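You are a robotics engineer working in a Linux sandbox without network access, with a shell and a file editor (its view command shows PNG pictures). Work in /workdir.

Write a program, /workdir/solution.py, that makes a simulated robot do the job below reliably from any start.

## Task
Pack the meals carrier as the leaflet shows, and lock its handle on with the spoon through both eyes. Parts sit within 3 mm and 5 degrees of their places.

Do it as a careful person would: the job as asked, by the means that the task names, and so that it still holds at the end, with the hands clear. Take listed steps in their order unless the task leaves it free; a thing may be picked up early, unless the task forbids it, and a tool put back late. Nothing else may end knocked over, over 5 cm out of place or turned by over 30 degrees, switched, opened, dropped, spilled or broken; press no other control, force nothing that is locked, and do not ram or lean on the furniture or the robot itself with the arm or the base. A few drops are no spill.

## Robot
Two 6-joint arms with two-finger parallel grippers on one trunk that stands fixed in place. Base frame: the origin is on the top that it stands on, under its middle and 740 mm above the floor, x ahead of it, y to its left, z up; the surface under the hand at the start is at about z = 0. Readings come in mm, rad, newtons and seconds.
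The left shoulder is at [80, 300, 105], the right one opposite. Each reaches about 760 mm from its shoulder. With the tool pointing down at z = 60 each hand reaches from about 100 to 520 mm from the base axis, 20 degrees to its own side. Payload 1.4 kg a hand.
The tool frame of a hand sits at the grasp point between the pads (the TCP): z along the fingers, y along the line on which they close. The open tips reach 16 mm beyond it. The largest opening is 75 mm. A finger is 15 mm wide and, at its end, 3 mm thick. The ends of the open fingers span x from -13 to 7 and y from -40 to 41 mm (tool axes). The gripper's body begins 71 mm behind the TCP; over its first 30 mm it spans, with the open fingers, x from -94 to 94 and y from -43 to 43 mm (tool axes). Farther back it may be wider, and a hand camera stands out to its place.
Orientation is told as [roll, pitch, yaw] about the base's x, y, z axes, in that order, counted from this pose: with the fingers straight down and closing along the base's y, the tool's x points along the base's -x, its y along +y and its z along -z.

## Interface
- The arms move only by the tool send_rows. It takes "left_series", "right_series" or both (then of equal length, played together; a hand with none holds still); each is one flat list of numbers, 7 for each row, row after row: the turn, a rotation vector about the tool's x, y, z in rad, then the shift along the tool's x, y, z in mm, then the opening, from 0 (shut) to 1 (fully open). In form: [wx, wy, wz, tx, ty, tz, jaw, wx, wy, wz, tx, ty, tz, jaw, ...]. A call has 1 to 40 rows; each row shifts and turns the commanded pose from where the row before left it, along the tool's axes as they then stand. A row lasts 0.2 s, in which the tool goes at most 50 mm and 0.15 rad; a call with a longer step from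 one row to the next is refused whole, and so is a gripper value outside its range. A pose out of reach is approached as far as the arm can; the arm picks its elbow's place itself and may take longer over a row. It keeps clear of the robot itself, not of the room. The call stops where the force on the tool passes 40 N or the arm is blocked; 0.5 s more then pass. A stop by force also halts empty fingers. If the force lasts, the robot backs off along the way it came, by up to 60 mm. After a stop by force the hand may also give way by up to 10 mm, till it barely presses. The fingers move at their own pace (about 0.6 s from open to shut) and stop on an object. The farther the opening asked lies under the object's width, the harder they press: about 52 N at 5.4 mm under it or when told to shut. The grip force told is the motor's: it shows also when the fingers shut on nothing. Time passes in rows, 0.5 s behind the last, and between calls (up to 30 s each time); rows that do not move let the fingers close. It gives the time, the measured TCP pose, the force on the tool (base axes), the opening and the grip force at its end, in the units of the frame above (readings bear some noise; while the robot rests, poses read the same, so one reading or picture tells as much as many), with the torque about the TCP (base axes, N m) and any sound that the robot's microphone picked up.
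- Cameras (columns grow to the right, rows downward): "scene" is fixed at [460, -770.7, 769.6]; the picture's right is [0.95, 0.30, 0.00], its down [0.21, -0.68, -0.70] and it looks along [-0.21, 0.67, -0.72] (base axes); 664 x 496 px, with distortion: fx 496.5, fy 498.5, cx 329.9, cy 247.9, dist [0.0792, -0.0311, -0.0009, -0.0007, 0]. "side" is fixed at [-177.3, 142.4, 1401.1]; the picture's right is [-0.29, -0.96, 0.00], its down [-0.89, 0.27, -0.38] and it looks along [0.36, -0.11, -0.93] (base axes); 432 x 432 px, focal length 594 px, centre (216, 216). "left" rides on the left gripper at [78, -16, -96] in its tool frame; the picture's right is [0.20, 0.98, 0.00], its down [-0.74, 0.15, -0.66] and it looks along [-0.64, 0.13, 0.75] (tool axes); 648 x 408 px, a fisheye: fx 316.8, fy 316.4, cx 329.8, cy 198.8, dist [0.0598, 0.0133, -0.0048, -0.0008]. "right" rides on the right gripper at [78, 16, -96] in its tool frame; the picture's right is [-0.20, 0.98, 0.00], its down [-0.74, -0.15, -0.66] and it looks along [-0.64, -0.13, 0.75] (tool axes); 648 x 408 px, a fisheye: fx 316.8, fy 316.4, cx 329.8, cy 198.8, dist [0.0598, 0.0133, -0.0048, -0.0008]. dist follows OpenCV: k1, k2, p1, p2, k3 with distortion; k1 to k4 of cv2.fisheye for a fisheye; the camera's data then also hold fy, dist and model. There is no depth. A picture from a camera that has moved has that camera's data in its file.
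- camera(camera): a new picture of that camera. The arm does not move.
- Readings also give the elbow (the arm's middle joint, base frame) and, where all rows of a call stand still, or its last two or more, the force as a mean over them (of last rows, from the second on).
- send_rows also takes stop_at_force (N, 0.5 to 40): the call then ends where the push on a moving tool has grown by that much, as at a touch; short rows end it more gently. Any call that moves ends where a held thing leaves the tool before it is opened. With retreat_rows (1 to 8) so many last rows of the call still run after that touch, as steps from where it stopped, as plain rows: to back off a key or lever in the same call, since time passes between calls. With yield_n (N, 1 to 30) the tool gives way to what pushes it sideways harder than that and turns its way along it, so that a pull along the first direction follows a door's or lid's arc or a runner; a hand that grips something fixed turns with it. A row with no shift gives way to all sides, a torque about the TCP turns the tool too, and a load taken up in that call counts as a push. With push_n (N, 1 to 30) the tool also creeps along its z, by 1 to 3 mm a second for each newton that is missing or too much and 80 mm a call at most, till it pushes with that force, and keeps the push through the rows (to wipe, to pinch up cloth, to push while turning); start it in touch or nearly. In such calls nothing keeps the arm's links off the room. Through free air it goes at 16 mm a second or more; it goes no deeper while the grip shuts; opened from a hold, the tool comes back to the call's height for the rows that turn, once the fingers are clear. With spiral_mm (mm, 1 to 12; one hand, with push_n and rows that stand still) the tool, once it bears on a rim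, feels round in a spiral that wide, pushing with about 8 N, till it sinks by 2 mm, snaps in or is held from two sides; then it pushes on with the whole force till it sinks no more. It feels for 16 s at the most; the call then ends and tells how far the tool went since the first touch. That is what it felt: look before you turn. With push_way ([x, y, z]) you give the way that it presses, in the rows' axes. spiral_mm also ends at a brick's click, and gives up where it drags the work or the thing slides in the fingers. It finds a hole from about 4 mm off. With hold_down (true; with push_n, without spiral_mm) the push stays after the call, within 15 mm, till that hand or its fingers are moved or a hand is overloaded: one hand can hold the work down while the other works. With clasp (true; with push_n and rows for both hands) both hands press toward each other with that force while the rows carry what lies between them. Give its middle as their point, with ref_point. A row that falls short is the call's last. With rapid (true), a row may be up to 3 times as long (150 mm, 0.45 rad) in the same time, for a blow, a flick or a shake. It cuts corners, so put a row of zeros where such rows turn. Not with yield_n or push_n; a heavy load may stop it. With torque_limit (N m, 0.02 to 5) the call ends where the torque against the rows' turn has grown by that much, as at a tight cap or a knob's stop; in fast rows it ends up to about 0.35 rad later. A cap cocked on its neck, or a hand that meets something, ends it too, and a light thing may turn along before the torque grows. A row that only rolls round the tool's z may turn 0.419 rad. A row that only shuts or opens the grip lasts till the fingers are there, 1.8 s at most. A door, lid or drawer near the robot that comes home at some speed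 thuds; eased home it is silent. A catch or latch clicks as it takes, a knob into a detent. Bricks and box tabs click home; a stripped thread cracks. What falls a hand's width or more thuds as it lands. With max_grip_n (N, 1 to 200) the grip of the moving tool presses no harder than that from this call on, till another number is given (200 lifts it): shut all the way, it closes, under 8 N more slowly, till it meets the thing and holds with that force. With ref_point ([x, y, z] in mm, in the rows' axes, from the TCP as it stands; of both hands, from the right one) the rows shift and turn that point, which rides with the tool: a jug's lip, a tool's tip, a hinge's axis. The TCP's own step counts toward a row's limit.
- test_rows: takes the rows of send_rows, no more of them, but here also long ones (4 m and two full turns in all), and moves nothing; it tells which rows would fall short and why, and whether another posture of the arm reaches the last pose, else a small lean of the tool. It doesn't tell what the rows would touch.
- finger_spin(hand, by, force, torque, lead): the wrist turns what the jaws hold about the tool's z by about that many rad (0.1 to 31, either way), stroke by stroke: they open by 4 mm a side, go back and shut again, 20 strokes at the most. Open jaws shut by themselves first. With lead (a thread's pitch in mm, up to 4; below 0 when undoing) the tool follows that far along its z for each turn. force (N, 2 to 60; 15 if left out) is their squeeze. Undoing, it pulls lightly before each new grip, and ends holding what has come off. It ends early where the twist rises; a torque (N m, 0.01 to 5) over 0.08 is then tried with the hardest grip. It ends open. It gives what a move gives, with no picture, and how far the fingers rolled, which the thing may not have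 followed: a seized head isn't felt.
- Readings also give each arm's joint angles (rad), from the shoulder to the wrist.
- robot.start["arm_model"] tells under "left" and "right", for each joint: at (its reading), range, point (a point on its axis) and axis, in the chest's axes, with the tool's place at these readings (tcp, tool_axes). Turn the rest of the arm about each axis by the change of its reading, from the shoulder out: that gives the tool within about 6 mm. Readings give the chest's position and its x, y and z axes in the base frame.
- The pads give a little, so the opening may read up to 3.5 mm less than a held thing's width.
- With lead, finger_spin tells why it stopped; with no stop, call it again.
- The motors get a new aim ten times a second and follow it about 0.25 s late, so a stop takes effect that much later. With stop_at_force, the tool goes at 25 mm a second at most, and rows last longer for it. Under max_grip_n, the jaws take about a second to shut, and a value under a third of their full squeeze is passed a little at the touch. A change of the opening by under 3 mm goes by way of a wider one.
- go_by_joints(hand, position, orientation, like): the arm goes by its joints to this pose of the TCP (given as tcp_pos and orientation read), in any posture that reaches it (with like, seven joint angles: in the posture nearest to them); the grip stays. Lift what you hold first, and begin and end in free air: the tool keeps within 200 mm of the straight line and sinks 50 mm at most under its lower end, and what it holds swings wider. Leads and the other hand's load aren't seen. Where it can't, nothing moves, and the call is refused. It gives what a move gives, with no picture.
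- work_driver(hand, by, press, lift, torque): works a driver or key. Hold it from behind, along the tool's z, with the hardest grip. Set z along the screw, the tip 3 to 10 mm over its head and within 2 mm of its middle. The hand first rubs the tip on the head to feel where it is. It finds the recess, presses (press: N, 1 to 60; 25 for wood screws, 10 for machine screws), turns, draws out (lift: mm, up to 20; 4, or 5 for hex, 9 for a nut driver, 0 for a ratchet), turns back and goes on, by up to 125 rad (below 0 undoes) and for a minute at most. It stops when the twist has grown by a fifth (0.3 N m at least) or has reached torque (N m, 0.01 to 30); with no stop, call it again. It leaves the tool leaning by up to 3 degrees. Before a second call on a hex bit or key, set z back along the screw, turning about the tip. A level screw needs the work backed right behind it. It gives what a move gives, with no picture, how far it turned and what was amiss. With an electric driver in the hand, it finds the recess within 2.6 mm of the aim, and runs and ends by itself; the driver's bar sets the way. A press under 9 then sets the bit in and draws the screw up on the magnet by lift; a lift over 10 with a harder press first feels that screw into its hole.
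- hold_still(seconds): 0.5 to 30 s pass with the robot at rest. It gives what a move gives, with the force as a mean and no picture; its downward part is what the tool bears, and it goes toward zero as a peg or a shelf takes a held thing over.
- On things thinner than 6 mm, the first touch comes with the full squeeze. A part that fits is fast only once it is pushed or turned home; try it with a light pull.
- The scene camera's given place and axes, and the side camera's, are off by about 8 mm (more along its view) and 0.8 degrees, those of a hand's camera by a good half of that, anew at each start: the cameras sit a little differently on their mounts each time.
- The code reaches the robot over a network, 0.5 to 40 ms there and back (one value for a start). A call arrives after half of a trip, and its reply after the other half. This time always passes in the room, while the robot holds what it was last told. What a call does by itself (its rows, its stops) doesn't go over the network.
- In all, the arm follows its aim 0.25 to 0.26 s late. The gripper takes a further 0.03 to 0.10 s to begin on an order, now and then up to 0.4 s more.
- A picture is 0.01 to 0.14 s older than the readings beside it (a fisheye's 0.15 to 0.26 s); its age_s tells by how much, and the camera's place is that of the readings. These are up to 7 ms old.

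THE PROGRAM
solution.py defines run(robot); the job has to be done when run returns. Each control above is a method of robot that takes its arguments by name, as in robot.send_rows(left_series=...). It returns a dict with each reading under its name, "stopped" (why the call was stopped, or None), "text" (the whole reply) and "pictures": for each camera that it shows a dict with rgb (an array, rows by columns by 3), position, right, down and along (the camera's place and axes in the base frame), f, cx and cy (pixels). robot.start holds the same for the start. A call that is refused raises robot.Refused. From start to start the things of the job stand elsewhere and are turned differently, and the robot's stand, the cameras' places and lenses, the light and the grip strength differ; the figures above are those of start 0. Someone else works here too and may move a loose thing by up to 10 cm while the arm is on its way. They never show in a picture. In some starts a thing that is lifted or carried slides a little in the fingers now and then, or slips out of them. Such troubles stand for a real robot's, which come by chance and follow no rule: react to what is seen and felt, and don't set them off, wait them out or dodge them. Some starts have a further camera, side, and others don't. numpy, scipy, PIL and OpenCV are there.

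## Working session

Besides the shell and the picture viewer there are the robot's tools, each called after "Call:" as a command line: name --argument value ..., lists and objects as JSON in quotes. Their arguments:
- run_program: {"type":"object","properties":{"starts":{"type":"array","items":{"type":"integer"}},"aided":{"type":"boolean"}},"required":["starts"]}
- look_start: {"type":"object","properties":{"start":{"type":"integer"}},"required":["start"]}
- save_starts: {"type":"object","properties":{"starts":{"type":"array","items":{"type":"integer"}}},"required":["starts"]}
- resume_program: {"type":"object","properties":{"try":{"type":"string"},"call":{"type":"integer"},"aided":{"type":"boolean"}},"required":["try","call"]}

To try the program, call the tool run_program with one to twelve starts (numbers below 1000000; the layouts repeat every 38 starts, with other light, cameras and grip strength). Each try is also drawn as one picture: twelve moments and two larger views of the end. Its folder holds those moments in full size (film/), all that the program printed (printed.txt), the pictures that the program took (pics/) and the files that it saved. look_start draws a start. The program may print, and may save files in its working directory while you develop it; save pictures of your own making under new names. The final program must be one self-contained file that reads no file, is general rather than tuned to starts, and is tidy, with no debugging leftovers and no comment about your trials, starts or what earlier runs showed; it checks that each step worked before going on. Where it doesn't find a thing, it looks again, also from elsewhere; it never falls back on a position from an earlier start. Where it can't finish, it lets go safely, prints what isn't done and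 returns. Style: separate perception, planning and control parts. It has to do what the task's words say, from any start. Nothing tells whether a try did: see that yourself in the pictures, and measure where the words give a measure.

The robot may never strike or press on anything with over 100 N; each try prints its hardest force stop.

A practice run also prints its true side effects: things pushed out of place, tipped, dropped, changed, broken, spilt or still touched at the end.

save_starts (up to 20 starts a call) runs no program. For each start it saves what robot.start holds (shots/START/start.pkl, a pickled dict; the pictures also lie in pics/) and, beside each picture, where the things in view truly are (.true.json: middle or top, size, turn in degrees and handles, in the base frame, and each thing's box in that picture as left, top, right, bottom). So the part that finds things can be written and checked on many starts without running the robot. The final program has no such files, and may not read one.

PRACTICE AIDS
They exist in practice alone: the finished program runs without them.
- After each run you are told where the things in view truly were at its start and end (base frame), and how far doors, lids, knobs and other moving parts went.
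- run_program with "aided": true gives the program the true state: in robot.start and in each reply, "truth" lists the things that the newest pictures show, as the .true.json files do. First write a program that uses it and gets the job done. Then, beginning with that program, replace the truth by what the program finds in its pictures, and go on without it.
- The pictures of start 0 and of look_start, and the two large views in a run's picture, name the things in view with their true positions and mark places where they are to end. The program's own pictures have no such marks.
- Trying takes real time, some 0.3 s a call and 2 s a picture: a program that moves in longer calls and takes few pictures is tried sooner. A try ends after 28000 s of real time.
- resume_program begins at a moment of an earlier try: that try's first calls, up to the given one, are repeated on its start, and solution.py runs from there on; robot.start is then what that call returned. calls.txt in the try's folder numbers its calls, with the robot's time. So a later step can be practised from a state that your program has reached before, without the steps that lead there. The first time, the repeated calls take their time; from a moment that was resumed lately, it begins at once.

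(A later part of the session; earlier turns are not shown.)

```bash
cd /workdir && cat src/44_finder.py; cat dev/cuptest.py; cat dev/lib.py
```

```text
# =============================================================================
# Perception: finding things on the table
# =============================================================================

CELL, TILE = 3.0, 110.0
TABLE_CORNERS = np.array([(30.0, -690.0), (790.0, 790.0)])
# Redness and yellowness of what a thing holds or is made of, and how far above its foot that is seen.
TINTS = {"dal tin": (0.11, 0.27, 23), "curry tin": (0.33, 0.1, 22), "cup": (0.33, 0.06, 24),
         "rice tin": (0.01, 0.03, 25), "empty tin": (0, 0.02, 25), "lid": (0, 0.02, 8), "frame": (0, 0.02, 5)}
SEARCH_ORDER = ("dal tin", "curry tin", "cup", "leaflet", "handle", "rest", "spoon",
                "frame", "lid", "empty tin", "rice tin")
QUARTER_TURN = np.float32([[0, -1], [1, 0]])
SURE, FAIR, LIKELY = 0.72, 0.62, 0.55  # merits of a find


def grid(corners, cell, height=0.0):
    xs, ys = (np.arange(low, high, cell) for low, high in corners.T)
    return np.stack(np.meshgrid(xs, ys, [height], indexing="ij"), -1)[:, :, 0]


def table_in_view(belief, hand, picture, places):
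    """Which places of a grid a picture shows, were there no parts on the table."""
    points = apply(inverse(belief.pose(hand + " camera")), places).reshape(-1, 3)
    shown = in_view(belief, hand, picture, points, set(SHAPES) - {"leaflet"})
    return shown.reshape(places.shape[:2]).astype(np.float32)


def tint_match(rgb, name):
    red, green, blue = np.moveaxis(rgb.astype(np.float32), -1, 0)
    total, (redness, yellowness, _) = red + green + blue + 15, TINTS[name]
    miss = np.hypot((red - green) / total - redness, (green - blue) / total - yellowness)
    return np.exp(-0.5 * (miss / (0.05 + 0.2 * np.hypot(redness, yellowness))) ** 2)


class Overlay:
    """A picture laid over a grid on the table, to try a shape at every place at once."""

    def __init__(self, belief, view, places):
        belief.track(view.readings)
        self.picture, self.to_camera = view.picture, inverse(belief.pose(view.hand + " camera"))
        self.places = places
        shown = table_in_view(belief, view.hand, view.picture, self.places[1::3, 1::3] + 20 * UP)
        self.shown = cv2.resize(shown, self.places.shape[1::-1])

    def _pixels(self, height):
        """The grid's pixels at a height. They vary smoothly, so only every third one is projected."""
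        sparse = self.picture.project(apply(self.to_camera, self.places[1::3, 1::3] + height * UP))
        return cv2.resize(sparse.astype(np.float32), self.places.shape[1::-1])

    def _edge_maps(self, height, tangents):
        """For each direction, where such an edge at this height stands out from its surroundings, in percent."""
        pixels = self._pixels(height)
        index = self.picture.index_of(pixels)
        normals = np.stack([*np.gradient(pixels, axis=(0, 1)), self._pixels(height + CELL) - pixels]) @ QUARTER_TURN
        for tangent in tangents:
            near = self.picture.edge_nearness(index, np.tensordot(tangent.astype(np.float32), normals, 1), 4.5)
            yield np.rint(100 * (near - cv2.blur(near, (15, 15)))).astype(np.int16)

    def guesses(self, name, stances, allowed):
        """The two places where the thing fits best, each as score and pose."""
        shape = SHAPES[name]
        chosen = np.linspace(0, len(shape.points) - 1, 48).astype(int)
        points = np.vstack([apply(stance, shape.points[chosen]) for stance in stances])
        tangents = np.vstack([shape.tangents[chosen] @ stance[:3, :3].T for stance in stances])
        headings = np.rint(np.arctan2(tangents[:, 1], tangents[:, 0]) / np.pi * EDGE_BINS)
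        headings[np.abs(tangents[:, 2]) >= 0.99] = 0
        kinds = np.c_[tangents[:, 2].round(1), headings % np.where(tangents[:, 2], 2 * EDGE_BINS, EDGE_BINS)]
        totals = np.zeros((len(stances), *self.shown.shape), np.int16)
        for height in np.unique(points[:, 2].round()):
            level = np.flatnonzero(points[:, 2].round() == height)
            _, firsts, kind_of = np.unique(kinds[level], axis=0, return_index=True, return_inverse=True)
            maps = list(self._edge_maps(height, tangents[level[firsts]]))
            for k, kind in zip(level, kind_of.ravel()):
                cells = np.rint(points[k, :2] / CELL).astype(int)
                source, target = (tuple(slice(max(0, c), max(0, n + c)) for c, n in zip(sign * cells, self.shown.shape))
                                  for sign in (1, -1))
                totals[k // len(chosen)][target] += maps[kind][source]
        window = (int(shape.radius / CELL) | 1,) * 2
        score = totals.max(0) / (100 * len(chosen)) * np.minimum(1, 1.6 * cv2.blur(self.shown, window)) * allowed
        if name in TINTS:
            colours = self.picture.sample(self.picture.rgb, self._pixels(TINTS[name][2]))
            score *= 0.2 + cv2.blur(tint_match(colours, name), window)
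        for _ in range(2):
            cell = np.unravel_index(score.argmax(), score.shape)
            yield score[cell], pose(p=self.places[cell]) @ stances[totals[(slice(None), *cell)].argmax()]
            score[np.linalg.norm(self.places - self.places[cell], axis=-1) < 30] = 0


def stances(belief, name):
    """The ways a thing may stand at one place of the table. The leaflet faces the robot."""
    shape = SHAPES[name]
    low, high = (-2.1, -1.05) if name == "leaflet" else (0, shape.symmetry + 1e-6)
    lying = SPOON_LYING if name == "spoon" and "rest" in belief.things else pose()
    return [pose(rot_z(yaw)) @ lying for yaw in np.arange(low, high, 6 / shape.radius)]


def looks_right(belief, views, name):
    """Whether a thing has its colour, and a pale tin its filling, unless it is covered or upside down."""
    if name not in TINTS or name in belief.parent.values() or tilt_of(belief.pose(name)) > np.pi - 0.15:
        return True
    tints, signs = [], []
    for view in views:
        belief.track(view.readings)
        picture, seen_pose = view.picture, belief.relation(view.hand + " camera", name)[0]

        def shown(edges):
            return edges[in_view(belief, view.hand, picture, apply(seen_pose, edges[:, :3]), [name])
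                         & ~SHAPES[name].solids[0].hides(edges[:, :3], inverse(seen_pose)[:3, 3])]

        face, floor = shown(circle(0.6 * SHAPES[name].radius, TINTS[name][2], 24)), shown(circle(TIN_BORE, 2.5, 36))
        floor = floor[(unit(floor[:, :3] - inverse(seen_pose)[:3, 3]) * unit(floor[:, :3])).sum(1) > 0.16]
        if len(face):
            tints += list(tint_match(picture.colours(apply(seen_pose, face[:, :3])), name))
        if len(floor):
            signs += list(bareness(picture, seen_pose, floor))
    DEV.looks(name, tints, signs)  # DEV
    if name in ("rice tin", "empty tin") and (len(signs) < 6 or (np.median(signs) > 0) != (name == "empty tin")):
        return False
    return len(tints) >= 8 and np.mean(tints) > 0.3


def bareness(picture, seen_pose, floor):
    """Positive where a tin shows its floor's sharp edge, negative where bright rice hides the lower wall."""
    outline = Outline(picture, seen_pose, floor[:, :3], floor[:, 3:])
    offset, strength, _ = picture.edges_across(outline.pixels, outline.normals, 0.8)
    lower, upper = (picture.colours(apply(seen_pose, floor[:, :3] + height * UP)).sum(1) + 15 for height in (8, 27))
    return np.minimum(strength * (np.abs(offset) < 1.5), 12) / 6 - 1 - 6 * np.log(lower / upper)


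def weigh(belief, views, name, guess, spread):
    """Try a guess from the first view against all of them: its merit, and the belief that it leads to."""
    trial, showing, seen, expected = copy.deepcopy(belief), [], 0.0, 0.0
    trial.put(name, guess, spread)
    for view in views:
        trial.track(view.readings)
        fit, H = match(trial, view, name)
        share = len(fit.points) / len(SHAPES[name].points)
        if share > 0.15 and fit.support > GOOD_SUPPORT:
            trial.absorb(H, fit.information, fit.pull, fit_noise(name))
            showing.append(view)
        if not showing:
            return 0.0, None
        share *= min(1.0, 450 / np.linalg.norm(fit.expected[:3, 3])) ** 2
        seen, expected = seen + share * fit.support, expected + share
    if name == "spoon" and ("rest" in trial.missing or gap_between(trial.pose("rest"), trial.pose(name))[0] > 20):
        seen *= 0.78  # any straight line is much like a spoon
    return seen / (expected + 0.12) * looks_right(trial, showing, name), trial


def vacant(belief, places):
    """Which places are off the leaflet, and off the round things that have been found."""
    free = np.ones(places.shape[:-1], bool)
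    for name in belief.things:
        local = apply(inverse(belief.pose(name)), places)
        if name == "leaflet":
            free &= SHAPES[name].distance(local) > 30
        elif name in TINTS and belief.parent[name] is None:
            free &= np.linalg.norm(local[..., :2], axis=-1) > SHAPES[name].radius + 10
    return free


def table_guesses(belief, views, name, corners):
    """Likely places of a thing, each as score, pose and view. The spoon and its rest are first sought at each other."""
    partner = {"spoon": "rest", "rest": "spoon"}.get(name)
    if partner in belief.things and belief.parent[partner] is None:
        for view, turn in itertools.product(views, (0, np.pi)):
            belief.track(view.readings)
            if match(belief, view, partner)[0].support > SURE:
                yield 1.0, upright(belief.pose(partner), 0) @ pose(rot_z(turn)), view
    places = grid(np.rint(corners / (3 * CELL)) * 3 * CELL, CELL)
    allowed = vacant(belief, places)
    guesses = [(score, guess, view) for view in views
               for score, guess in Overlay(belief, view, places).guesses(name, stances(belief, name), allowed)]
    yield from sorted(guesses, key=lambda entry: -entry[0])


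def edge_score(cameras, edges, middles, turns, reach):
    """For many poses at once, how much better a shape's edges meet those of some pictures than crosswise ones do."""
    R, score = turns.as_matrix().transpose(0, 2, 1), 0
    points, tangents = edges[:, :3] @ R + middles[:, None], edges[:, 3:] @ R
    for picture, to_camera in cameras:
        pixels = picture.project(apply(to_camera, points))
        along, index = picture.project(apply(to_camera, points + tangents)) - pixels, picture.index_of(pixels)
        score += picture.edge_nearness(index, along @ QUARTER_TURN, reach)
        score -= 0.6 * picture.edge_nearness(index, along, reach)
    return score.mean(1) / len(cameras)


def tint_score(cameras, name, points, axes):
    """For many poses at once, how well the best of some pictures shows a thing's colour, if its top faces any."""
    scores = [np.where((unit(inverse(to_camera)[:3, 3] - points) * axes).sum(1) > 0.1,
                       tint_match(picture.colours(apply(to_camera, points)), name), -1)
              for picture, to_camera in cameras]
    return np.where(np.max(scores, 0) < 0, 0.5, np.max(scores, 0))


def breed_pose(belief, cameras, name, place):
    """The best score and pose, at any tilt, that a thing has on a tile of the table, by breeding random poses."""
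    shape, count, most_tilt = SHAPES[name], 6000, {"spoon": 0.4, "cup": np.pi}.get(name, 1.65)
    middle = shape.points.mean(0)
    edges = np.c_[shape.points - middle, shape.tangents][np.linspace(0, len(shape.points) - 1, 40).astype(int)]

    def resting_heights(turns):
        return -(turns.as_matrix()[:, 2] @ edges[:, :3].T).min(1)

    turns = Rotation.from_euler("ZYZ", RNG.uniform(0, 1, (count, 3)) * (2 * np.pi, most_tilt, 2 * np.pi))
    heights = resting_heights(turns) + RNG.exponential(7, count)
    middles = np.c_[place[:2] + TILE * RNG.uniform(-0.5, 0.5, (count, 2)), heights]
    size, brood = np.linalg.norm(edges[:, :3], axis=1).mean(), 1
    for parents, reach in ((120, 14), (60, 11), (40, 9), (25, 7), (15, 6), (10, 5), (6, 4), (4, 4), (1, 3)):
        reach = min(reach, 0.3 * size)
        score = edge_score(cameras, edges, middles, turns, reach) * vacant(belief, middles)
        score /= 1 + ((middles[:, 2] - resting_heights(turns)) / (2 * size)) ** 2
        if name in TINTS:
            tops = middles + turns.apply(TINTS[name][2] * UP - middle)
            score *= 0.3 + tint_score(cameras, name, tops, turns.apply(UP))
        best = score.reshape(-1, brood).argmax(1) + np.arange(0, len(score), brood)
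        best, brood = best[np.argsort(-score[best])[:parents]], 20 + 400 // parents
        winner = score[best[0]], pose(turns[best[0]].as_matrix(), middles[best[0]]) @ pose(p=-middle)
        scatter = 0.6 * reach * np.tile(np.linspace(0, 1, brood) ** 0.5, parents)
        change = scatter[:, None] * RNG.normal(size=(len(scatter), 6))
        spins = np.outer(RNG.uniform(0, 2 * np.pi, len(change)) * (RNG.random(len(change)) < 0.3), UP)
        spins[::brood] = 0
        middles = middles[best.repeat(brood)] + change[:, :3]
        turns = turns[best.repeat(brood)] * Rotation.from_rotvec(change[:, 3:] / size) * Rotation.from_rotvec(spins)
    return winner


def askew_guesses(belief, views, name, corners):
    """Likely poses of a thing that leans or lies, each as score, pose and view."""
    tiles, cameras, clearness, guesses = grid(corners + TILE / 2, TILE, 40), [], [], []
    for view in views:
        belief.track(view.readings)
        cameras.append((view.picture, inverse(belief.pose(view.hand + " camera"))))
        distances = np.linalg.norm(apply(cameras[-1][1], tiles), axis=-1)
        clearness.append((table_in_view(belief, view.hand, view.picture, tiles) / distances).ravel())
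    for place, clear in zip(tiles.reshape(-1, 3), np.transpose(clearness)):
        best = [k for k in np.argsort(-clear)[:4] if clear[k] > 1 / 750]
        if len(best) > 1:
            score, guess = breed_pose(belief, [cameras[k] for k in best], name, place)
            guesses.append((score * len(best) / (len(best) + 1), guess, views[best[0]]))
    return sorted(guesses, key=lambda entry: -entry[0])


def find(belief, views, name, corners, most, askew):
    """Search some views for a missing thing, and believe in it if a place has enough merit."""
    scene, best, tried = copy.deepcopy(belief), None, []
    turn = 0.08 if SHAPES[name].symmetry else 0
    guesses, spread = (askew_guesses, (6, 6, 6, 0.08, 0.08, turn)) if askew else (table_guesses, on_table(25, turn))
    for score, guess, view in guesses(scene, views, name, corners):
        if score > 0.08 and sum(np.less(gap_between(guess, T), (25, 1)).all() for T in tried) < 2:
            tried.append(guess)
            order = sorted(views, key=lambda other: (other is not view, other.hand != view.hand))
            merit, trial = weigh(scene, order, name, guess, spread)
            DEV.guess(name, score, guess, merit)  # DEV
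            if merit > most:
                best, most = trial, merit
            if most > SURE and len(tried) > (name == "spoon") or len(tried) == 6:
                break
    if best:
        best.track(belief.readings)
        vars(belief).update(vars(best))
        if askew:
            settle(belief, name)


def settle(belief, name):
    """What was sought at any tilt may stand upright after all, and the spoon at least lies on its flat side."""
    T, H = belief.relation(None, name)
    if name == "spoon":
        roll = np.array([0, 0, 0, 1e6, 0, 0])
        belief.absorb(H, np.diag(roll), -T[2, 1] * roll, 0)
    elif name not in belief.askew:
        belief.stand(name, 0)


def find_missing(belief, views, corners, merits, askew=False):
    """Sure finds come first: they gauge the arms, and no look-alike can take their places."""
    for merit, name in itertools.product(merits, SEARCH_ORDER):
        if name in belief.missing and (name in PARTS or not askew):
            find(belief, views, name, corners, merit, askew)


def gauge(belief, views):
    """The first finds were linearised far from the truth: weigh all their evidence anew."""
    readings, verdicts = belief.readings, {}
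    belief.doubt_all()
    for view in views:
        belief.track(view.readings)
        observe_fingers(belief, view)
        for name in SEARCH_ORDER:
            seen = observe(belief, [view], name) if name in belief.things else None
            verdicts[name] = verdicts.get(name) if seen is None else seen
    belief.track(readings)
    for name, seen in verdicts.items():
        if not seen:
            belief.forget(name)
exec(open('/workdir/dev/lib.py').read())
for r,ks in ((rundir(24,145),range(148,156)),(rundir(25,153),range(20,28))):
    V,S=load_views(r,ks);b=belief_of(S[-1]);last=np.array([b.local['cup'][:2,3]]);c=np.array([last.min(0)-220,last.max(0)+220])
    t=time.time();find_missing(b,V,c,(FAIR,),True);print(time.time()-t,b.missing,ps(b.local['cup']),tilt_of(b.local['cup']))
    if not b.missing:
        b.joints={h:HOME for h in HANDS};b.tried=[]
        t=time.time();print([(p.hand[0],round(float(p.cost),1)) for p in plan_picks(b,'cup')]);sp=plan_righting(b,'cup');print(sp is not None and (ps(sp),tilt_of(sp)),time.time()-t)
        tr=plan_whole_transfer(b,'cup',sp);print(tr.cost,tr.pick.hand,[b.joints_for(tr.pick.hand,T@tr.pick.grasp.grip) for T in (tr.pick.way[-1],tr.delivery[-1])])
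        t=time.time();sc=after_pick(b,'cup',tr.pick).belief;sc.gap[tr.pick.hand]=47;w=plan_parking(sc,'cup');print(ps(w[-1]),tilt_of(w[-1]),plan_delivery(sc,'cup',w[-1])[1],time.time()-t)
import glob,pickle,time,sys
for f in sorted(glob.glob('/workdir/src/*.py'))+['/workdir/dev/mont.py','/workdir/dev/truth.py','/workdir/dev/devtools.py']: exec(compile(open(f).read(),f,'exec'))
np.set_printoptions(precision=2,suppress=True,linewidth=170)
def load_views(r,ks=range(12)):
    S=[pickle.load(open(r+'/s%03d.pkl'%k,'rb')) for k in ks]
    for s in S:
        if 'png' in s: s['pic']['rgb']=cv2.imdecode(s['png'],1)
    return [View(s['hand'],Picture(s['pic']),s['readings']) for s in S],S
def belief_of(s):
    b=Belief(s['readings']);b.__dict__.update(s['belief']);b.room=Room(*b.room);b.covariance=b.covariance.astype(float);return b
def ck(r,k):
    B=pickle.load(open(r+'/ck%d.pkl'%k,'rb'))[0];b=Belief({h:(HOME,75.) for h in HANDS});b.__dict__.update(B,room=Room(*B['room']));return b
def rundir(n,s): return glob.glob('/workdir/runs/%03d_start%d'%(n,s))[0]
def crop(r,k,name='frame',pt=(0,0,205),half=(100,70),z=4,over=False):
    (v,),(s,)=load_views(r,[k]);b=belief_of(s);c=v.picture.project(apply(b.relation(v.hand+' camera',name)[0],pt))
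    if over: return cv2.resize(cv2.getRectSubPix(cv2.imread(r+'/v%03d.jpg'%k)[...,::-1].copy(),(4*half[0],4*half[1]),tuple(2*c+.5)),None,fx=z/2,fy=z/2)
    return cv2.resize(cv2.getRectSubPix(v.picture.rgb,(2*half[0],2*half[1]),tuple(np.rint(c))),None,fx=z,fy=z,interpolation=cv2.INTER_CUBIC)
def around(r,ks,pt,size=300,px=260,cols=5):
    V,S=load_views(r,ks);b=belief_of(S[-1]);ims=[]
    for k,v in zip(ks,V):
        b.track(v.readings);P=apply(inverse(b.pose(v.hand+' camera')),[pt]);d=np.linalg.norm(P);c=v.picture.project(P)[0];w=int(317*size/d)
        if v.picture.contains(c) and P[0,2]>0:
            ims.append(cv2.putText(cv2.resize(cv2.getRectSubPix(v.picture.rgb,(w,w),tuple(c)),(px,px),interpolation=cv2.INTER_CUBIC),'%d%s %d'%(k,v.hand[0],d),(3,14),0,.5,(255,255,0)))
    ims+=[ims[0]*0]*(-len(ims)%cols);cv2.imwrite('/workdir/dev/a.png',np.vstack([np.hstack(ims[i:i+cols]) for i in range(0,len(ims),cols)])[...,::-1])
```

```bash
cd /workdir && cat src/50_planner.py src/52_grasps.py
```

```text
# =============================================================================
# Planning: free space and paths
# =============================================================================

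HOME = np.array([0, -0.3, 1.3, 1.3, np.pi / 2, 0])
TRAVEL_MARGIN = 18.0
OUT_OF_RANGE = 40.0
LEAST_JOINT_MARGIN = 0.02


class Setback(Exception):
    """A step did not work out."""


class NoPath(Setback):
    """An arm has no free path to a posture."""


def ball_gaps(these, those):
    """For each of these balls, the gap to the nearest of those."""
    return (cdist(these[:, :3], those[:, :3]) - those[:, 3]).min(1) - these[:, 3]


class Space:
    """The room that one arm and its load have to move in, with the fingers as they are or at the given openings."""

    def __init__(self, belief, hand, openings=()):
        self.belief, self.hand, self.load = belief, hand, belief.held_by(hand)
        self.openings = {hand: openings or [belief.gap[hand]], OTHER[hand]: [belief.gap[OTHER[hand]]]}
        things = [(name, SHAPES[name], belief.pose(name)) for name in belief.things if name != self.load]
        things += [("mast", MAST, pose())] + [("foot", ARM_FOOT, shift(*arm_base(arm)[:2])) for arm in HANDS]
        self.obstacles = [(name, shape, inverse(T)) for name, shape, T in things]
        self.footprints = np.array([shape.footprint(T) for _, shape, T in things])
        self.others = np.vstack(self.balls(belief.joints[OTHER[hand]], OTHER[hand]))
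        self.floor = (STRAP_TOP if "frame" in belief.missing else 50) + belief.room.slop  # of free travel

    def balls(self, q, hand):
        links = self.belief.links(hand, q)
        return finger_balls(links[-1], self.openings[hand]), palm_balls(hand, links[-1]), link_balls(links)

    def keep_off(self, postures):
        """Also stay clear of the other arm in these postures, and of its load."""
        other, load = OTHER[self.hand], self.belief.held_by(OTHER[self.hand])
        for q in postures:
            self.others = np.vstack([self.others, *self.balls(q, other), self._load_balls(q, other, load)])

    def _load_balls(self, q, hand, load):
        if load is None:
            return np.zeros((0, 4))
        points = SHAPES[load].points[::2]
        balls = np.c_[points, np.full(len(points), 3.0)]
        return moved_balls(self.belief.links(hand, q)[-1] @ self.belief.local[load], np.vstack([balls, (0, 0, 3, 3)]))

    def gaps(self, q, touching=None):
        """The gap to each bound and obstacle. At close work the load is left out, and the fingers may be touching."""
        fingers, palm, links = self.balls(q, self.hand)
        hand = np.vstack([fingers, palm, self._load_balls(q, self.hand, self.load if touching is None else None)])
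        balls, room = np.vstack([hand, links[4:]]), self.belief.room
        x, y, _, radius = balls.T
        height = (hand[:, 2] - hand[:, 3]).min()
        bounds = [height - self.floor if touching is None else 3 * (height - 2),
                  (y - radius).min() - room.right, room.left - (y + radius).max(), room.far - (x + radius).max()]
        gaps = np.full(len(self.obstacles) + 2, OUT_OF_RANGE)
        gaps[-2:] = ball_gaps(balls, self.others).min() - 28, ball_gaps(hand, links[:12]).min() - 5
        near = cdist(self.footprints[:, :2], balls[:, :2]) - radius < self.footprints[:, 2:] + OUT_OF_RANGE
        for k in np.flatnonzero(near.any(1)):
            name, shape, to_shape = self.obstacles[k]
            near[k, :len(fingers)] &= name not in (touching or ())
            gaps[k] = (shape.distance(apply(to_shape, balls[near[k], :3])) - radius[near[k]]).min(initial=OUT_OF_RANGE)
        return np.concatenate([bounds, gaps - room.slop])

    def roomy(self, q):
        return joint_margin(q) > 0.08 and self.gaps(q).min() > TRAVEL_MARGIN

    def plumb(self, q):
        """Which way is up, in the tool's axes."""
        return self.belief.links(self.hand, q)[-1][2, :3]

    def levelled(self, q, plumb):
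        """For a hand with a load, the nearest posture with this plumb line."""
        if self.load is None:
            return q
        tool = self.belief.links(self.hand, q)[-1]
        lean = tool[:3, :3] @ unit(plumb)
        level = rot(unit(np.cross(lean, UP)) * np.arccos(min(lean[2], 1))) @ tool[:3, :3]
        return self.belief.joints_for(self.hand, pose(level, tool[:3, 3]))

    def way_up(self):
        """Postures that take the gripper's body straight up to the height of free travel, the wrist kept as it is."""
        postures = [self.belief.joints[self.hand]]
        while self.gaps(postures[-1])[0] < TRAVEL_MARGIN and postures[-1][2] > 0.6 and len(postures) < 40:
            body = apply(tool_pose(self.hand, postures[-1]), (-20, 0, -90))
            rates = (adjoint(pose(p=-body)) @ joint_twists(self.hand, postures[-1]))[:3, :3]
            postures.append(postures[-1] + np.r_[np.linalg.solve(rates, 8 * UP), 0, 0, 0])
        return postures

    def _stretch(self, a, b, free):
        """The free part of the direct way between two postures, and whether that is all of it."""
        postures, first, last = [], self.plumb(a), self.plumb(b)
        for t in np.linspace(0, 1, int(np.max(np.abs(b - a) / (0.04, 0.04, 0.05, 0.08, 0.08, 0.1))) + 2)[1:]:
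            q = self.levelled(a + t * (b - a), first + t * (last - first))
            if not free(q):
                return postures, False
            postures.append(q)
        return postures, True

    def _grow(self, tree, target, free):
        """Grow a list of branches toward a posture: the one that comes nearest, and whether it gets there."""
        branch = min(tree, key=lambda branch: np.abs(branch[-1] - target) @ (3, 3, 3, 1, 1, 1))
        postures, whole = self._stretch(branch[-1], target, free)
        if whole or len(postures) > 2:
            branch = branch + [target if whole else postures[2 * len(postures) // 3 - 1]]
            tree.append(branch)
        return branch, whole

    def path(self, goal):
        """Closely spaced postures from the present one to the goal, by two random trees if need be."""
        start = self.belief.joints[self.hand]
        ends = [(q, self.gaps(q)) for q in (start, goal)]
        least = min(0.03, joint_margin(start) - 0.005)

        def free(q):
            # Near the ends an obstacle may be as close as it is there.
            margins = np.min([gaps - 1.5 + 40 * np.abs(q - end).max() for end, gaps in ends], 0) if q is not None else 0
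            return joint_margin(q) > least and (self.gaps(q) > np.minimum(margins, TRAVEL_MARGIN)).all()

        trees = ([[start]], [[goal]])
        for count in range(2500):
            way = -1 if count % 2 else 1
            if count % 4 < 2:
                via = self._via(start, goal, min(1.0, 0.15 + count / 80)) if count else goal
            else:
                end = trees[::way][0][RNG.integers(len(trees[::way][0]))][-1]
                via = self._via(end, end, 0.6)
            if not count or free(via):
                branch, _ = self._grow(trees[::way][0], via, free)
                other, met = self._grow(trees[::way][1], branch[-1], free)
                if met:
                    return self._shortened((branch[:-1] + other[::-1])[::way], free)
        raise NoPath(f"no free path for the {self.hand} arm")

    def _via(self, start, goal, spread):
        """A random posture between two others, mostly higher than they are."""
        q = start + RNG.uniform(0.5 - spread / 2, 0.5 + spread / 2) * (goal - start)
        q = q + spread * RNG.normal(size=6) * (0.35, 0.3, 0.3, 0.2, 0.2, 0.7)
        if self.load is None:
            q[1:5] += RNG.uniform(0, spread) * (HOME - q)[1:5]
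            return q
        raised = shift(z=RNG.uniform(0, 150 * spread)) @ self.belief.links(self.hand, q)[-1]
        q = self.belief.joints_for(self.hand, raised)
        return None if q is None else self.levelled(q, self.plumb(goal))

    def _shortened(self, corners, free):
        postures, k = [], 0
        while k < len(corners) - 1:
            for far in range(len(corners) - 1, k, -1):
                allowed = free if far > k + 1 else lambda q: q is not None
                stretch, whole = self._stretch(corners[k], corners[far], allowed)
                if whole:
                    break
            else:
                raise NoPath(f"no free path for the {self.hand} arm")
            postures, k = postures + stretch, far
        return postures[:-1] + [corners[-1]]

    def way_cost(self, tools, touching, worst=np.inf):
        """How awkward it is to go straight through these tool poses; infinite if it can't be done."""
        between = (T for a, b in zip(tools, tools[1:]) for T in straight(a, b, 26)[:-1])
        cramp = tight = 0.0
        for batch in (tools, between):
            postures = []
            for tool in batch:
                q = self.belief.joints_for(self.hand, tool)
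                margin = joint_margin(q)
                if margin < LEAST_JOINT_MARGIN:
                    return np.inf
                strain = 0.2 * q[5] ** 2 + 4 * max(0, q[1] - 0.6)
                cramp = max(cramp, np.interp(margin, (0, 0.06, 0.2), (7, 1.4, 0)) + strain)
                postures.append(q)
            for q in postures[::-1]:
                gap = self.gaps(q, touching).min() if cramp + tight < worst else 0
                if gap < 0.5:
                    return np.inf
                tight = max(tight, np.interp(gap, (0, 4, 12, 22), (7, 2.7, 0.8, 0)))
        end = self.belief.joints_for(self.hand, tools[-1])
        stale = sum(np.exp(-np.sum((q - end) ** 2) / 0.05) for hand, q in self.belief.tried if hand == self.hand)
        return cramp + tight + stale

    def best_way(self, ways, grip, touching, least=np.inf):
        """Of several ways for a part, each a list of its poses, the least awkward one and its cost."""
        best = None
        for extra, way in ways:
            cost = extra + self.way_cost([T @ grip for T in way], touching, least - extra)
            if cost < least:
                best, least = way, cost
        return best, least


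# =============================================================================
# Planning: where to look from
# =============================================================================

# A camera's range of elevation over what it watches, and how far it may bear off from looking across the frame.
Vantage = namedtuple("Vantage", "elevation bearing")
ASLANT, ABOVE, BESIDE = Vantage((0.3, 1.25), np.pi / 2), Vantage((0.9, 1.45), np.pi / 2), Vantage((-0.02, 0.12), 0.65)


def coverage(belief, hand, picture, places):
    """How well a hand's camera would show a thing at each place of a grid."""
    eye = belief.pose(hand + " camera")[:3, 3]
    whole = np.clip(2.5 * cv2.blur(table_in_view(belief, hand, picture, places), (5, 5)) - 1.5, 0, 1) ** 2
    distance = np.linalg.norm(places - eye, axis=-1)
    return whole * np.minimum(2, eye[2] / distance * (510 / distance) ** 3)


def lookout(space, picture, places, covered):
    """A free posture from which a hand's camera adds most to the cover of the places within reach."""
    reach = np.min([np.linalg.norm(places - arm_base(hand), axis=-1) for hand in HANDS], 0)
    weights = np.interp(reach, (450, 650), (1, 0.05))
    best, least = HOME, np.inf
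    for count in range(1100):
        q, spread = (HOME, 1.0) if count < 800 else (best, 0.2)
        q = q + spread * RNG.uniform(-1, 1, 6) * (1.2, 0.7, 0.7, 0.3, 1.1, 2.0)
        if abs(q[4] - np.pi / 2) < 1.15 and space.roomy(q):
            cover = coverage(space.belief.imagine(**{space.hand: q}), space.hand, picture, places)
            lack = np.sum(weights / (0.4 + covered + cover))
            if lack < least:
                best, least = q, lack
    return best


def viewpoints(space, point, vantage, count=80):
    """Random free postures from which a hand's camera has a point in the clear part of its picture."""
    belief, hand, found = space.belief, space.hand, []
    across = yaw_of(belief.pose("frame")) + np.pi / 2
    for _ in range(12000):
        bearing = across + np.pi * RNG.integers(2) + RNG.uniform(-1, 1) * vantage.bearing
        back = rot_z(bearing) @ rot_y(-RNG.uniform(*vantage.elevation))
        axes = back @ rot_y(-np.pi / 2) @ rot_z(RNG.uniform(0, 2 * np.pi))
        camera = pose(axes @ rot_y(RNG.uniform(-0.6, 0.6)) @ rot_x(-RNG.uniform(0.1, 0.35)),
                      point + back[:, 0] * RNG.uniform(135, 300))
        q = belief.joints_for(hand, camera @ inverse(belief.local[hand + " camera"]))
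        if space.roomy(q) and abs(q[4] - np.pi / 2) < 1.1:
            found.append(q)
        if len(found) == count:
            break
    return found


def sharpness(belief, hand, picture, names, point):
    """The information that a hand camera's picture would give on how things lie to each other at a point."""
    covariance = 0.2**2 * np.eye(3)
    for name in names:
        T = belief.pose(name)
        seen_pose = inverse(belief.pose(hand + " camera")) @ T
        points, tangents = visible_edges(belief, hand, picture, name, seen_pose)
        information = np.diag(np.array([4, 4, 4, 0.02, 0.02, 0.02]) ** -2.0)
        if len(points) > LEAST_POINTS + 4:
            across = Outline(picture, seen_pose, points, tangents).across
            information += across.T @ across * 12 / (len(points) + 60)
        lever = T[:3, :3] @ adjoint(pose(p=-apply(inverse(T), point)))[:3]
        covariance += lever @ np.linalg.solve(information, lever.T)
    return np.linalg.inv(covariance)


def plan_station(belief, space, picture, names, point, vantage=ASLANT):
    """A posture that a free hand can get to now, for a second view of how things will lie at a point."""
    scene, hand = space.belief, space.hand
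    first_view = sharpness(scene, OTHER[hand], picture, names, point)

    def blur(q):
        information = 0.3 * first_view + sharpness(scene.imagine(**{hand: q}), hand, picture, names, point)
        return np.trace(np.linalg.inv(information)) * (1 + 0.15 * np.abs(q - belief.joints[hand]).max())

    for choice in (vantage, ASLANT):
        for q in sorted(viewpoints(space, point, choice), key=blur)[:4]:
            with contextlib.suppress(NoPath):
                Space(belief, hand).path(q)
                return q
    return belief.joints[hand]
# =============================================================================
# Planning: how each part is gripped, and its way into the frame
# =============================================================================

# grip: the tool's pose in the part's axes; width: of what the pads hold; opening: while they come down on it.
Grasp = namedtuple("Grasp", "grip width opening cost")
Pick = namedtuple("Pick", "hand grasp way cost")
Transfer = namedtuple("Transfer", "pick delivery cost")
# Coming from start, a point of the moving thing has to be within the tolerance at pose before it goes on to beyond.
Gate = namedtuple("Gate", "start pose beyond point tolerance")
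PAD_MIDDLE = np.array([-3.0, 0.0, 6.0])
CARRY_HEIGHT = 78.0
PRESS = 1.5  # how far a part is sent beyond what it is to stand on
SEAT_HEIGHT = {"rice tin": 5.0, "dal tin": 47.0, "curry tin": 89.0, "empty tin": 131.0, "cup": 136.0,
               "lid": 173.0, "handle": 197.0, "spoon": (EYE_BOTTOM + EYE_TOP - SPOON_BOTTOM - SPOON_TOP) / 2}
STANDS_ON = {"dal tin": "rice tin", "curry tin": "dal tin", "empty tin": "curry tin",
             "cup": "empty tin", "lid": "empty tin"}
LANDMARKS = {**{name: [below] for name, below in STANDS_ON.items()},
             "rice tin": [], "handle": ["lid"], "spoon": ["lid", "handle"]}
SPOON_PLAY = (EYE_TOP - EYE_BOTTOM - SPOON_TOP + SPOON_BOTTOM) / 2
SPOON_SEAT = 19.0  # how far the spoon's middle stays from the carrier's axis
SPOON_RUN_ON = 0.7  # how far the trailing arm takes it on while it is let go


def grip_pose(x, y, tip_height, heading, lean, bank):
    """A tool pose that leans forward along its heading and banks to its side."""
    upright = rot_y(-lean) @ FINGERS_DOWN
    height = tip_height + 16 * np.cos(lean) + 7 * abs(np.sin(lean)) + (upright @ PAD_MIDDLE)[2]
    return pose(rot_z(heading) @ rot_x(bank) @ upright, (x, y, height)) @ shift(*-PAD_MIDDLE)


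def grasp_family(spots, width, opening, leans=range(4, 53, 8), banks=(0,), lean_cost=4.0, bank_cost=1.0, cost=0.0):
    angles = np.radians(list(itertools.product(leans, banks)))
    family = [Grasp(grip_pose(*spot, lean, bank), width, opening,
                    cost + lean_cost * (lean - 0.33) ** 2 + bank_cost * bank**2)
              for spot in spots for lean, bank in angles]
    return sorted(family, key=lambda grasp: grasp.cost)


# Tins are pinched at the rim, the frame at an upright, the lid at its knob, the spoon at its bowl.
GRASPS = {
    **dict.fromkeys(TINS, grasp_family([(0, y, 28, 0) for y in (50.8, -50.8)], 3, 30)),
    "frame": (grasp_family([(58.6, 0, 186, a) for a in (np.pi / 2, -np.pi / 2)], 3, 34, range(-50, 81, 10),
                           lean_cost=0.5)
              + grasp_family([(58.6, 0, 186, a) for a in (0, np.pi)], 20, 50, range(0, 61, 10), lean_cost=0.5, cost=1)),
    "cup": grasp_family([(0, 0, 11, 0)], 47.6, 70),
    "lid": grasp_family([(0, 0, 10, 0)], 36, 60),
    "handle": grasp_family([(0, 0, 39, np.pi / 2)], 16, 44, banks=range(-36, 37, 12)),
    "spoon": (grasp_family([(SPOON_BOWL, 0, 14, np.pi)], 29, 52, range(-12, 53, 8), banks=(-7, 0, 7), bank_cost=50)
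              + grasp_family([(SPOON_BOWL, 0, 21.5, np.pi)], 29, 52, cost=1.2)),
}


def rolled_grasps(spots, width, opening, leans, rise=0):
    """Grasps from all around the closing line; the pads' middle rises from its spot as the hand gets upright."""
    return [Grasp(pose(rot_y(-lean) @ FINGERS_DOWN, spot + rise * np.cos(lean) * UP) @ shift(*-PAD_MIDDLE),
                  width, opening, 2 * abs(lean - 0.1)) for spot in spots for lean in np.radians(leans)]


FALLEN_GRASPS = {
    **GRASPS,
    **dict.fromkeys(TINS, rolled_grasps([(0, y, 39) for y in (50.8, -50.8)], 3, 30, range(-60, 61, 10))),
    "cup": rolled_grasps([(0, 0, 13.5)], 47.6, 70, range(-180, 180, 9), rise=8),
}


def turns(name):
    """The turns about its axis that leave a part as it is."""
    return [pose(rot_z(a)) for a in np.arange(0, 2 * np.pi - 0.01, SHAPES[name].symmetry or np.radians(10))]


def lifted(T, grip, height):
    """A pose so far off: along the part's axis, but if that leans, as much upward as the plane of the pads allows."""
    closing, rise = T[:3, :3] @ grip[:3, 1], UP - T[:3, 2]
    return pose(p=height * unit(T[:3, 2] + 0.6 * (rise - rise @ closing * closing))) @ T


def table_ways(name, place, grip):
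    """Ways down to a place on the table. Of a round part that leans, neither finger may come to lie underneath."""
    heights = ((0, CARRY_HEIGHT), (0.7, 48)) if name == "frame" else ((0, CARRY_HEIGHT),)
    options = [(0, turn) for turn in turns(name) if SHAPES[name].symmetry or abs((place @ turn @ grip)[2, 1]) < 0.3]
    if name == "spoon":
        options += [(30 * askew**2, pose(rot_z(askew), (SPOON_BOWL, 0, 0)) @ shift(-SPOON_BOWL))
                    for askew in (-0.12, 0.12, -0.24, 0.24, -0.36, 0.36)]
    return [(cost + extra, [lifted(place @ turn, grip, height), place @ turn])
            for cost, turn in options for extra, height in heights]


def seat_of(belief, name):
    """A part's seat in the frame's axes: midway between the axis and the middle of the tin that bears it."""
    below = STANDS_ON.get(name)
    middle = belief.local[below][:2, 3] / 2 if belief.parent.get(below) == "frame" else (0, 0)
    return shift(SPOON_SEAT, 0, SEAT_HEIGHT[name]) if name == "spoon" else shift(*middle, SEAT_HEIGHT[name])


def way_in(name, frame, end, grip):
    """The way to a pose in the frame: the spoon along the eyes, tins between the uprights, the rest from above."""
    if name == "spoon":
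        stops = [end @ shift(STRAP_OUTSIDE + 20 - SPOON_TIP - abs(end[0, 3]))]
    elif name in TINS:
        above = shift(z=max(34, CARRY_HEIGHT - end[2, 3])) @ end
        stops = [shift(y=100 * np.sign((end @ grip)[1, 3])) @ above, above]
    else:
        stops = [shift(z=max(16, STRAP_TOP + 16 - end[2, 3])) @ end]
    return [frame @ T for T in stops + [end]]


def delivery_ways(belief, name, grip, place):
    """Ways to a place on the table, or to the part's seat if there is no place."""
    if place is not None:
        return table_ways(name, place, grip)
    frame, seat = belief.pose("frame"), seat_of(belief, name)
    ends = [turn @ seat for turn in turns("frame")] if name == "spoon" else [seat @ turn for turn in turns(name)]
    return [(0, way_in(name, frame, end, grip)) for end in ends]


def gate_before(end, way, before, tolerance, past=0.0, point=(0, 0, 0), run_up=14):
    """A gate so far before the end of a straight way, which goes on so far past the end, or with None stops there."""
    start, at, beyond = (None if far is None else pose(p=way * far) @ end for far in (-before - run_up, -before, past))
    return Gate(start, at, beyond, np.array(point, float), np.array(tolerance))


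def regate(gate, blocks):
    """Where a level way was blocked in spite of the pictures, it is tried higher and lower in turn."""
    way = unit((gate.pose - gate.start)[:3, 3])
    lift = shift(z=(0, 1.5, -1.5, 3, -3)[blocks % 5] * (1 - abs(way[2])))
    return gate._replace(start=lift @ gate.start, pose=lift @ gate.pose, beyond=lift @ gate.beyond)


def gate_error(gate, T):
    """How far a pose is from meeting a gate, as a share of what may be."""
    way, miss = unit((gate.pose - gate.start)[:3, 3]), apply(T, gate.point) - apply(gate.pose, gate.point)
    DEV.gate(miss, gap_between(T, gate.pose)[1])  # DEV
    return max(np.linalg.norm((miss - miss @ way * way) / gate.tolerance), abs(miss @ way) / 3,
               gap_between(T, gate.pose)[1] / (0.02 + 0.01 * gate.tolerance.min()))


def passages(name, stops, base):
    """The gates on a part's way to the table or into the frame, in groups that one viewpoint can watch."""
    end = stops[-1]
    if base is None:
        return [[gate_before(end, -UP, 8, 3.0, PRESS)]]
    if name == "spoon":
        way, tip, eye = -end[:3, 0], (SPOON_TIP, 0, SPOON_TOP), (2.4, 2.4, 1.2)
        near, far = (x + 3.5 - SPOON_TIP - SPOON_SEAT for x in (STRAP_OUTSIDE, -STRAP_INSIDE))
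        return [[gate_before(end, way, near, eye, 17 - near, tip, 21)],
                [gate_before(end, way, far, eye, 17 - far, tip, 21),
                 gate_before(end, way, 7, 4.0, -SPOON_RUN_ON, tip, far - 24)]]
    if name in TINS:
        between = gate_before(stops[1], unit((stops[1] - stops[0])[:3, 3]), 36, (2.5, 2.5, 5))
        return [[between, gate_before(end, -UP, 8, 2.0, PRESS)]]
    over_straps = STRAP_TOP + 3 - end[2, 3]
    passing = {"cup": [], "lid": [gate_before(end, -UP, over_straps, 2.2, -21)],
               "handle": [gate_before(end, -UP, over_straps, (1.0, 2.0, 1.0), -11)]}[name]
    seating = gate_before(end, -UP, 7 if name == "lid" else 4, 2.2, PRESS, run_up=7 if name == "handle" else 14)
    return [passing + [seating]]


def seat_error(belief, name):
    """How far a part is from its seat, and the cup also from the middle of its tin, as a share of what may be."""
    T = belief.relation("frame", name)[0]
    middles = [(SPOON_SEAT * np.sign(T[0, 0]), 0) if name == "spoon" else (0, 0)]
    middles += [belief.local["empty tin"][:2, 3]] if name == "cup" else []
    aside = np.linalg.norm(apply(T, SPOON_TOP * UP * (name == "spoon"))[:2] - np.array(middles), axis=1).max()
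    turn = wrap(yaw_of(T), np.pi) if SHAPES[name].symmetry else 0
    most_rise, most_tilt = {"spoon": (8, 0.5), "cup": (2.8, 0.085), "handle": (2.8, 0.085)}.get(name, (2.8, 0.055))
    return max(aside / 3, abs(T[2, 3] - SEAT_HEIGHT[name]) / most_rise, tilt_of(T) / most_tilt, abs(turn) / 0.085)


def plan_picks(belief, name):
    """The best way to a part for each hand and grasp that can take it, the least awkward first."""
    picks = []
    for hand, grasp in itertools.product(HANDS, (FALLEN_GRASPS if name in belief.askew else GRASPS)[name]):
        space = Space(belief.imagine(**{OTHER[hand]: HOME}), hand, (grasp.width, opening_for(belief, name, grasp)))
        if belief.parent[name] == "frame":
            ends = [belief.local[name] @ turn for turn in turns(name)]
            ways = [(0, way_in(name, belief.pose("frame"), end, grasp.grip)) for end in ends]
        else:
            ways = table_ways(name, belief.pose(name), grasp.grip)
        way, cost = space.best_way(ways, grasp.grip, [name])
        if way:
            wrist_sag = sag(hand, belief.joints_for(hand, way[-1] @ grasp.grip), name, inverse(grasp.grip))[3:]
            picks.append(Pick(hand, grasp, way, cost + grasp.cost + 150 * max(0, np.linalg.norm(wrist_sag) - 0.06)))
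    return sorted(picks, key=lambda pick: pick.cost)


def leeway(name):
    """By how much the fingers open to let go of a part. Inside its tin the cup leaves little room."""
    return 9 if name == "cup" else 18


def opening_for(belief, name, grasp):
    return grasp.width + leeway(name) if belief.parent[name] == "frame" else grasp.opening


def after_pick(belief, name, pick):
    """The space of the hand that has lifted a part."""
    q = belief.joints_for(pick.hand, pick.way[0] @ pick.grasp.grip)
    scene = belief.imagine(**{pick.hand: q, OTHER[pick.hand]: HOME})
    scene = scene.with_thing(name, inverse(pick.grasp.grip), pick.hand)
    return Space(scene, pick.hand, (pick.grasp.width, pick.grasp.width + leeway(name)))


def plan_transfer(belief, name, place=None, picks=None):
    """The pick and the delivery that best bring a part to a place on the table, or else to its seat."""
    best = Transfer(None, None, np.inf)
    for pick in plan_picks(belief, name) if picks is None else picks:
        if pick.cost < best.cost:
            ways = delivery_ways(belief, name, pick.grasp.grip, place)
            way, cost = after_pick(belief, name, pick).best_way(ways, pick.grasp.grip, [], best.cost - pick.cost)
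            if way:
                best = Transfer(pick, way, pick.cost + cost)
    return best


def plan_whole_transfer(belief, name, place):
    """As plan_transfer, but also making sure of a path between the pick and the delivery."""
    picks = plan_picks(belief, name)
    for _ in range(5):
        pick, delivery, _ = transfer = plan_transfer(belief, name, place, picks)
        if pick is None:
            break
        try:
            after_pick(belief, name, pick).path(belief.joints_for(pick.hand, delivery[0] @ pick.grasp.grip))
            return transfer
        except Setback:
            tool = pick.way[-1] @ pick.grasp.grip
            picks = [other for other in picks
                     if other.hand != pick.hand or gap_between(other.way[-1] @ other.grasp.grip, tool)[1] > 0.3]
    raise Setback(f"no hand can bring the {name} to its place")


def plan_delivery(belief, name, place):
    """The best way, and its cost, for a part as it now sits in the fingers."""
    hand, grip = belief.parent[name], inverse(belief.local[name])
    space = Space(belief.imagine(**{OTHER[hand]: HOME}), hand, (belief.gap[hand], belief.gap[hand] + leeway(name)))
    return space.best_way(delivery_ways(belief, name, grip, place), grip, [])
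```

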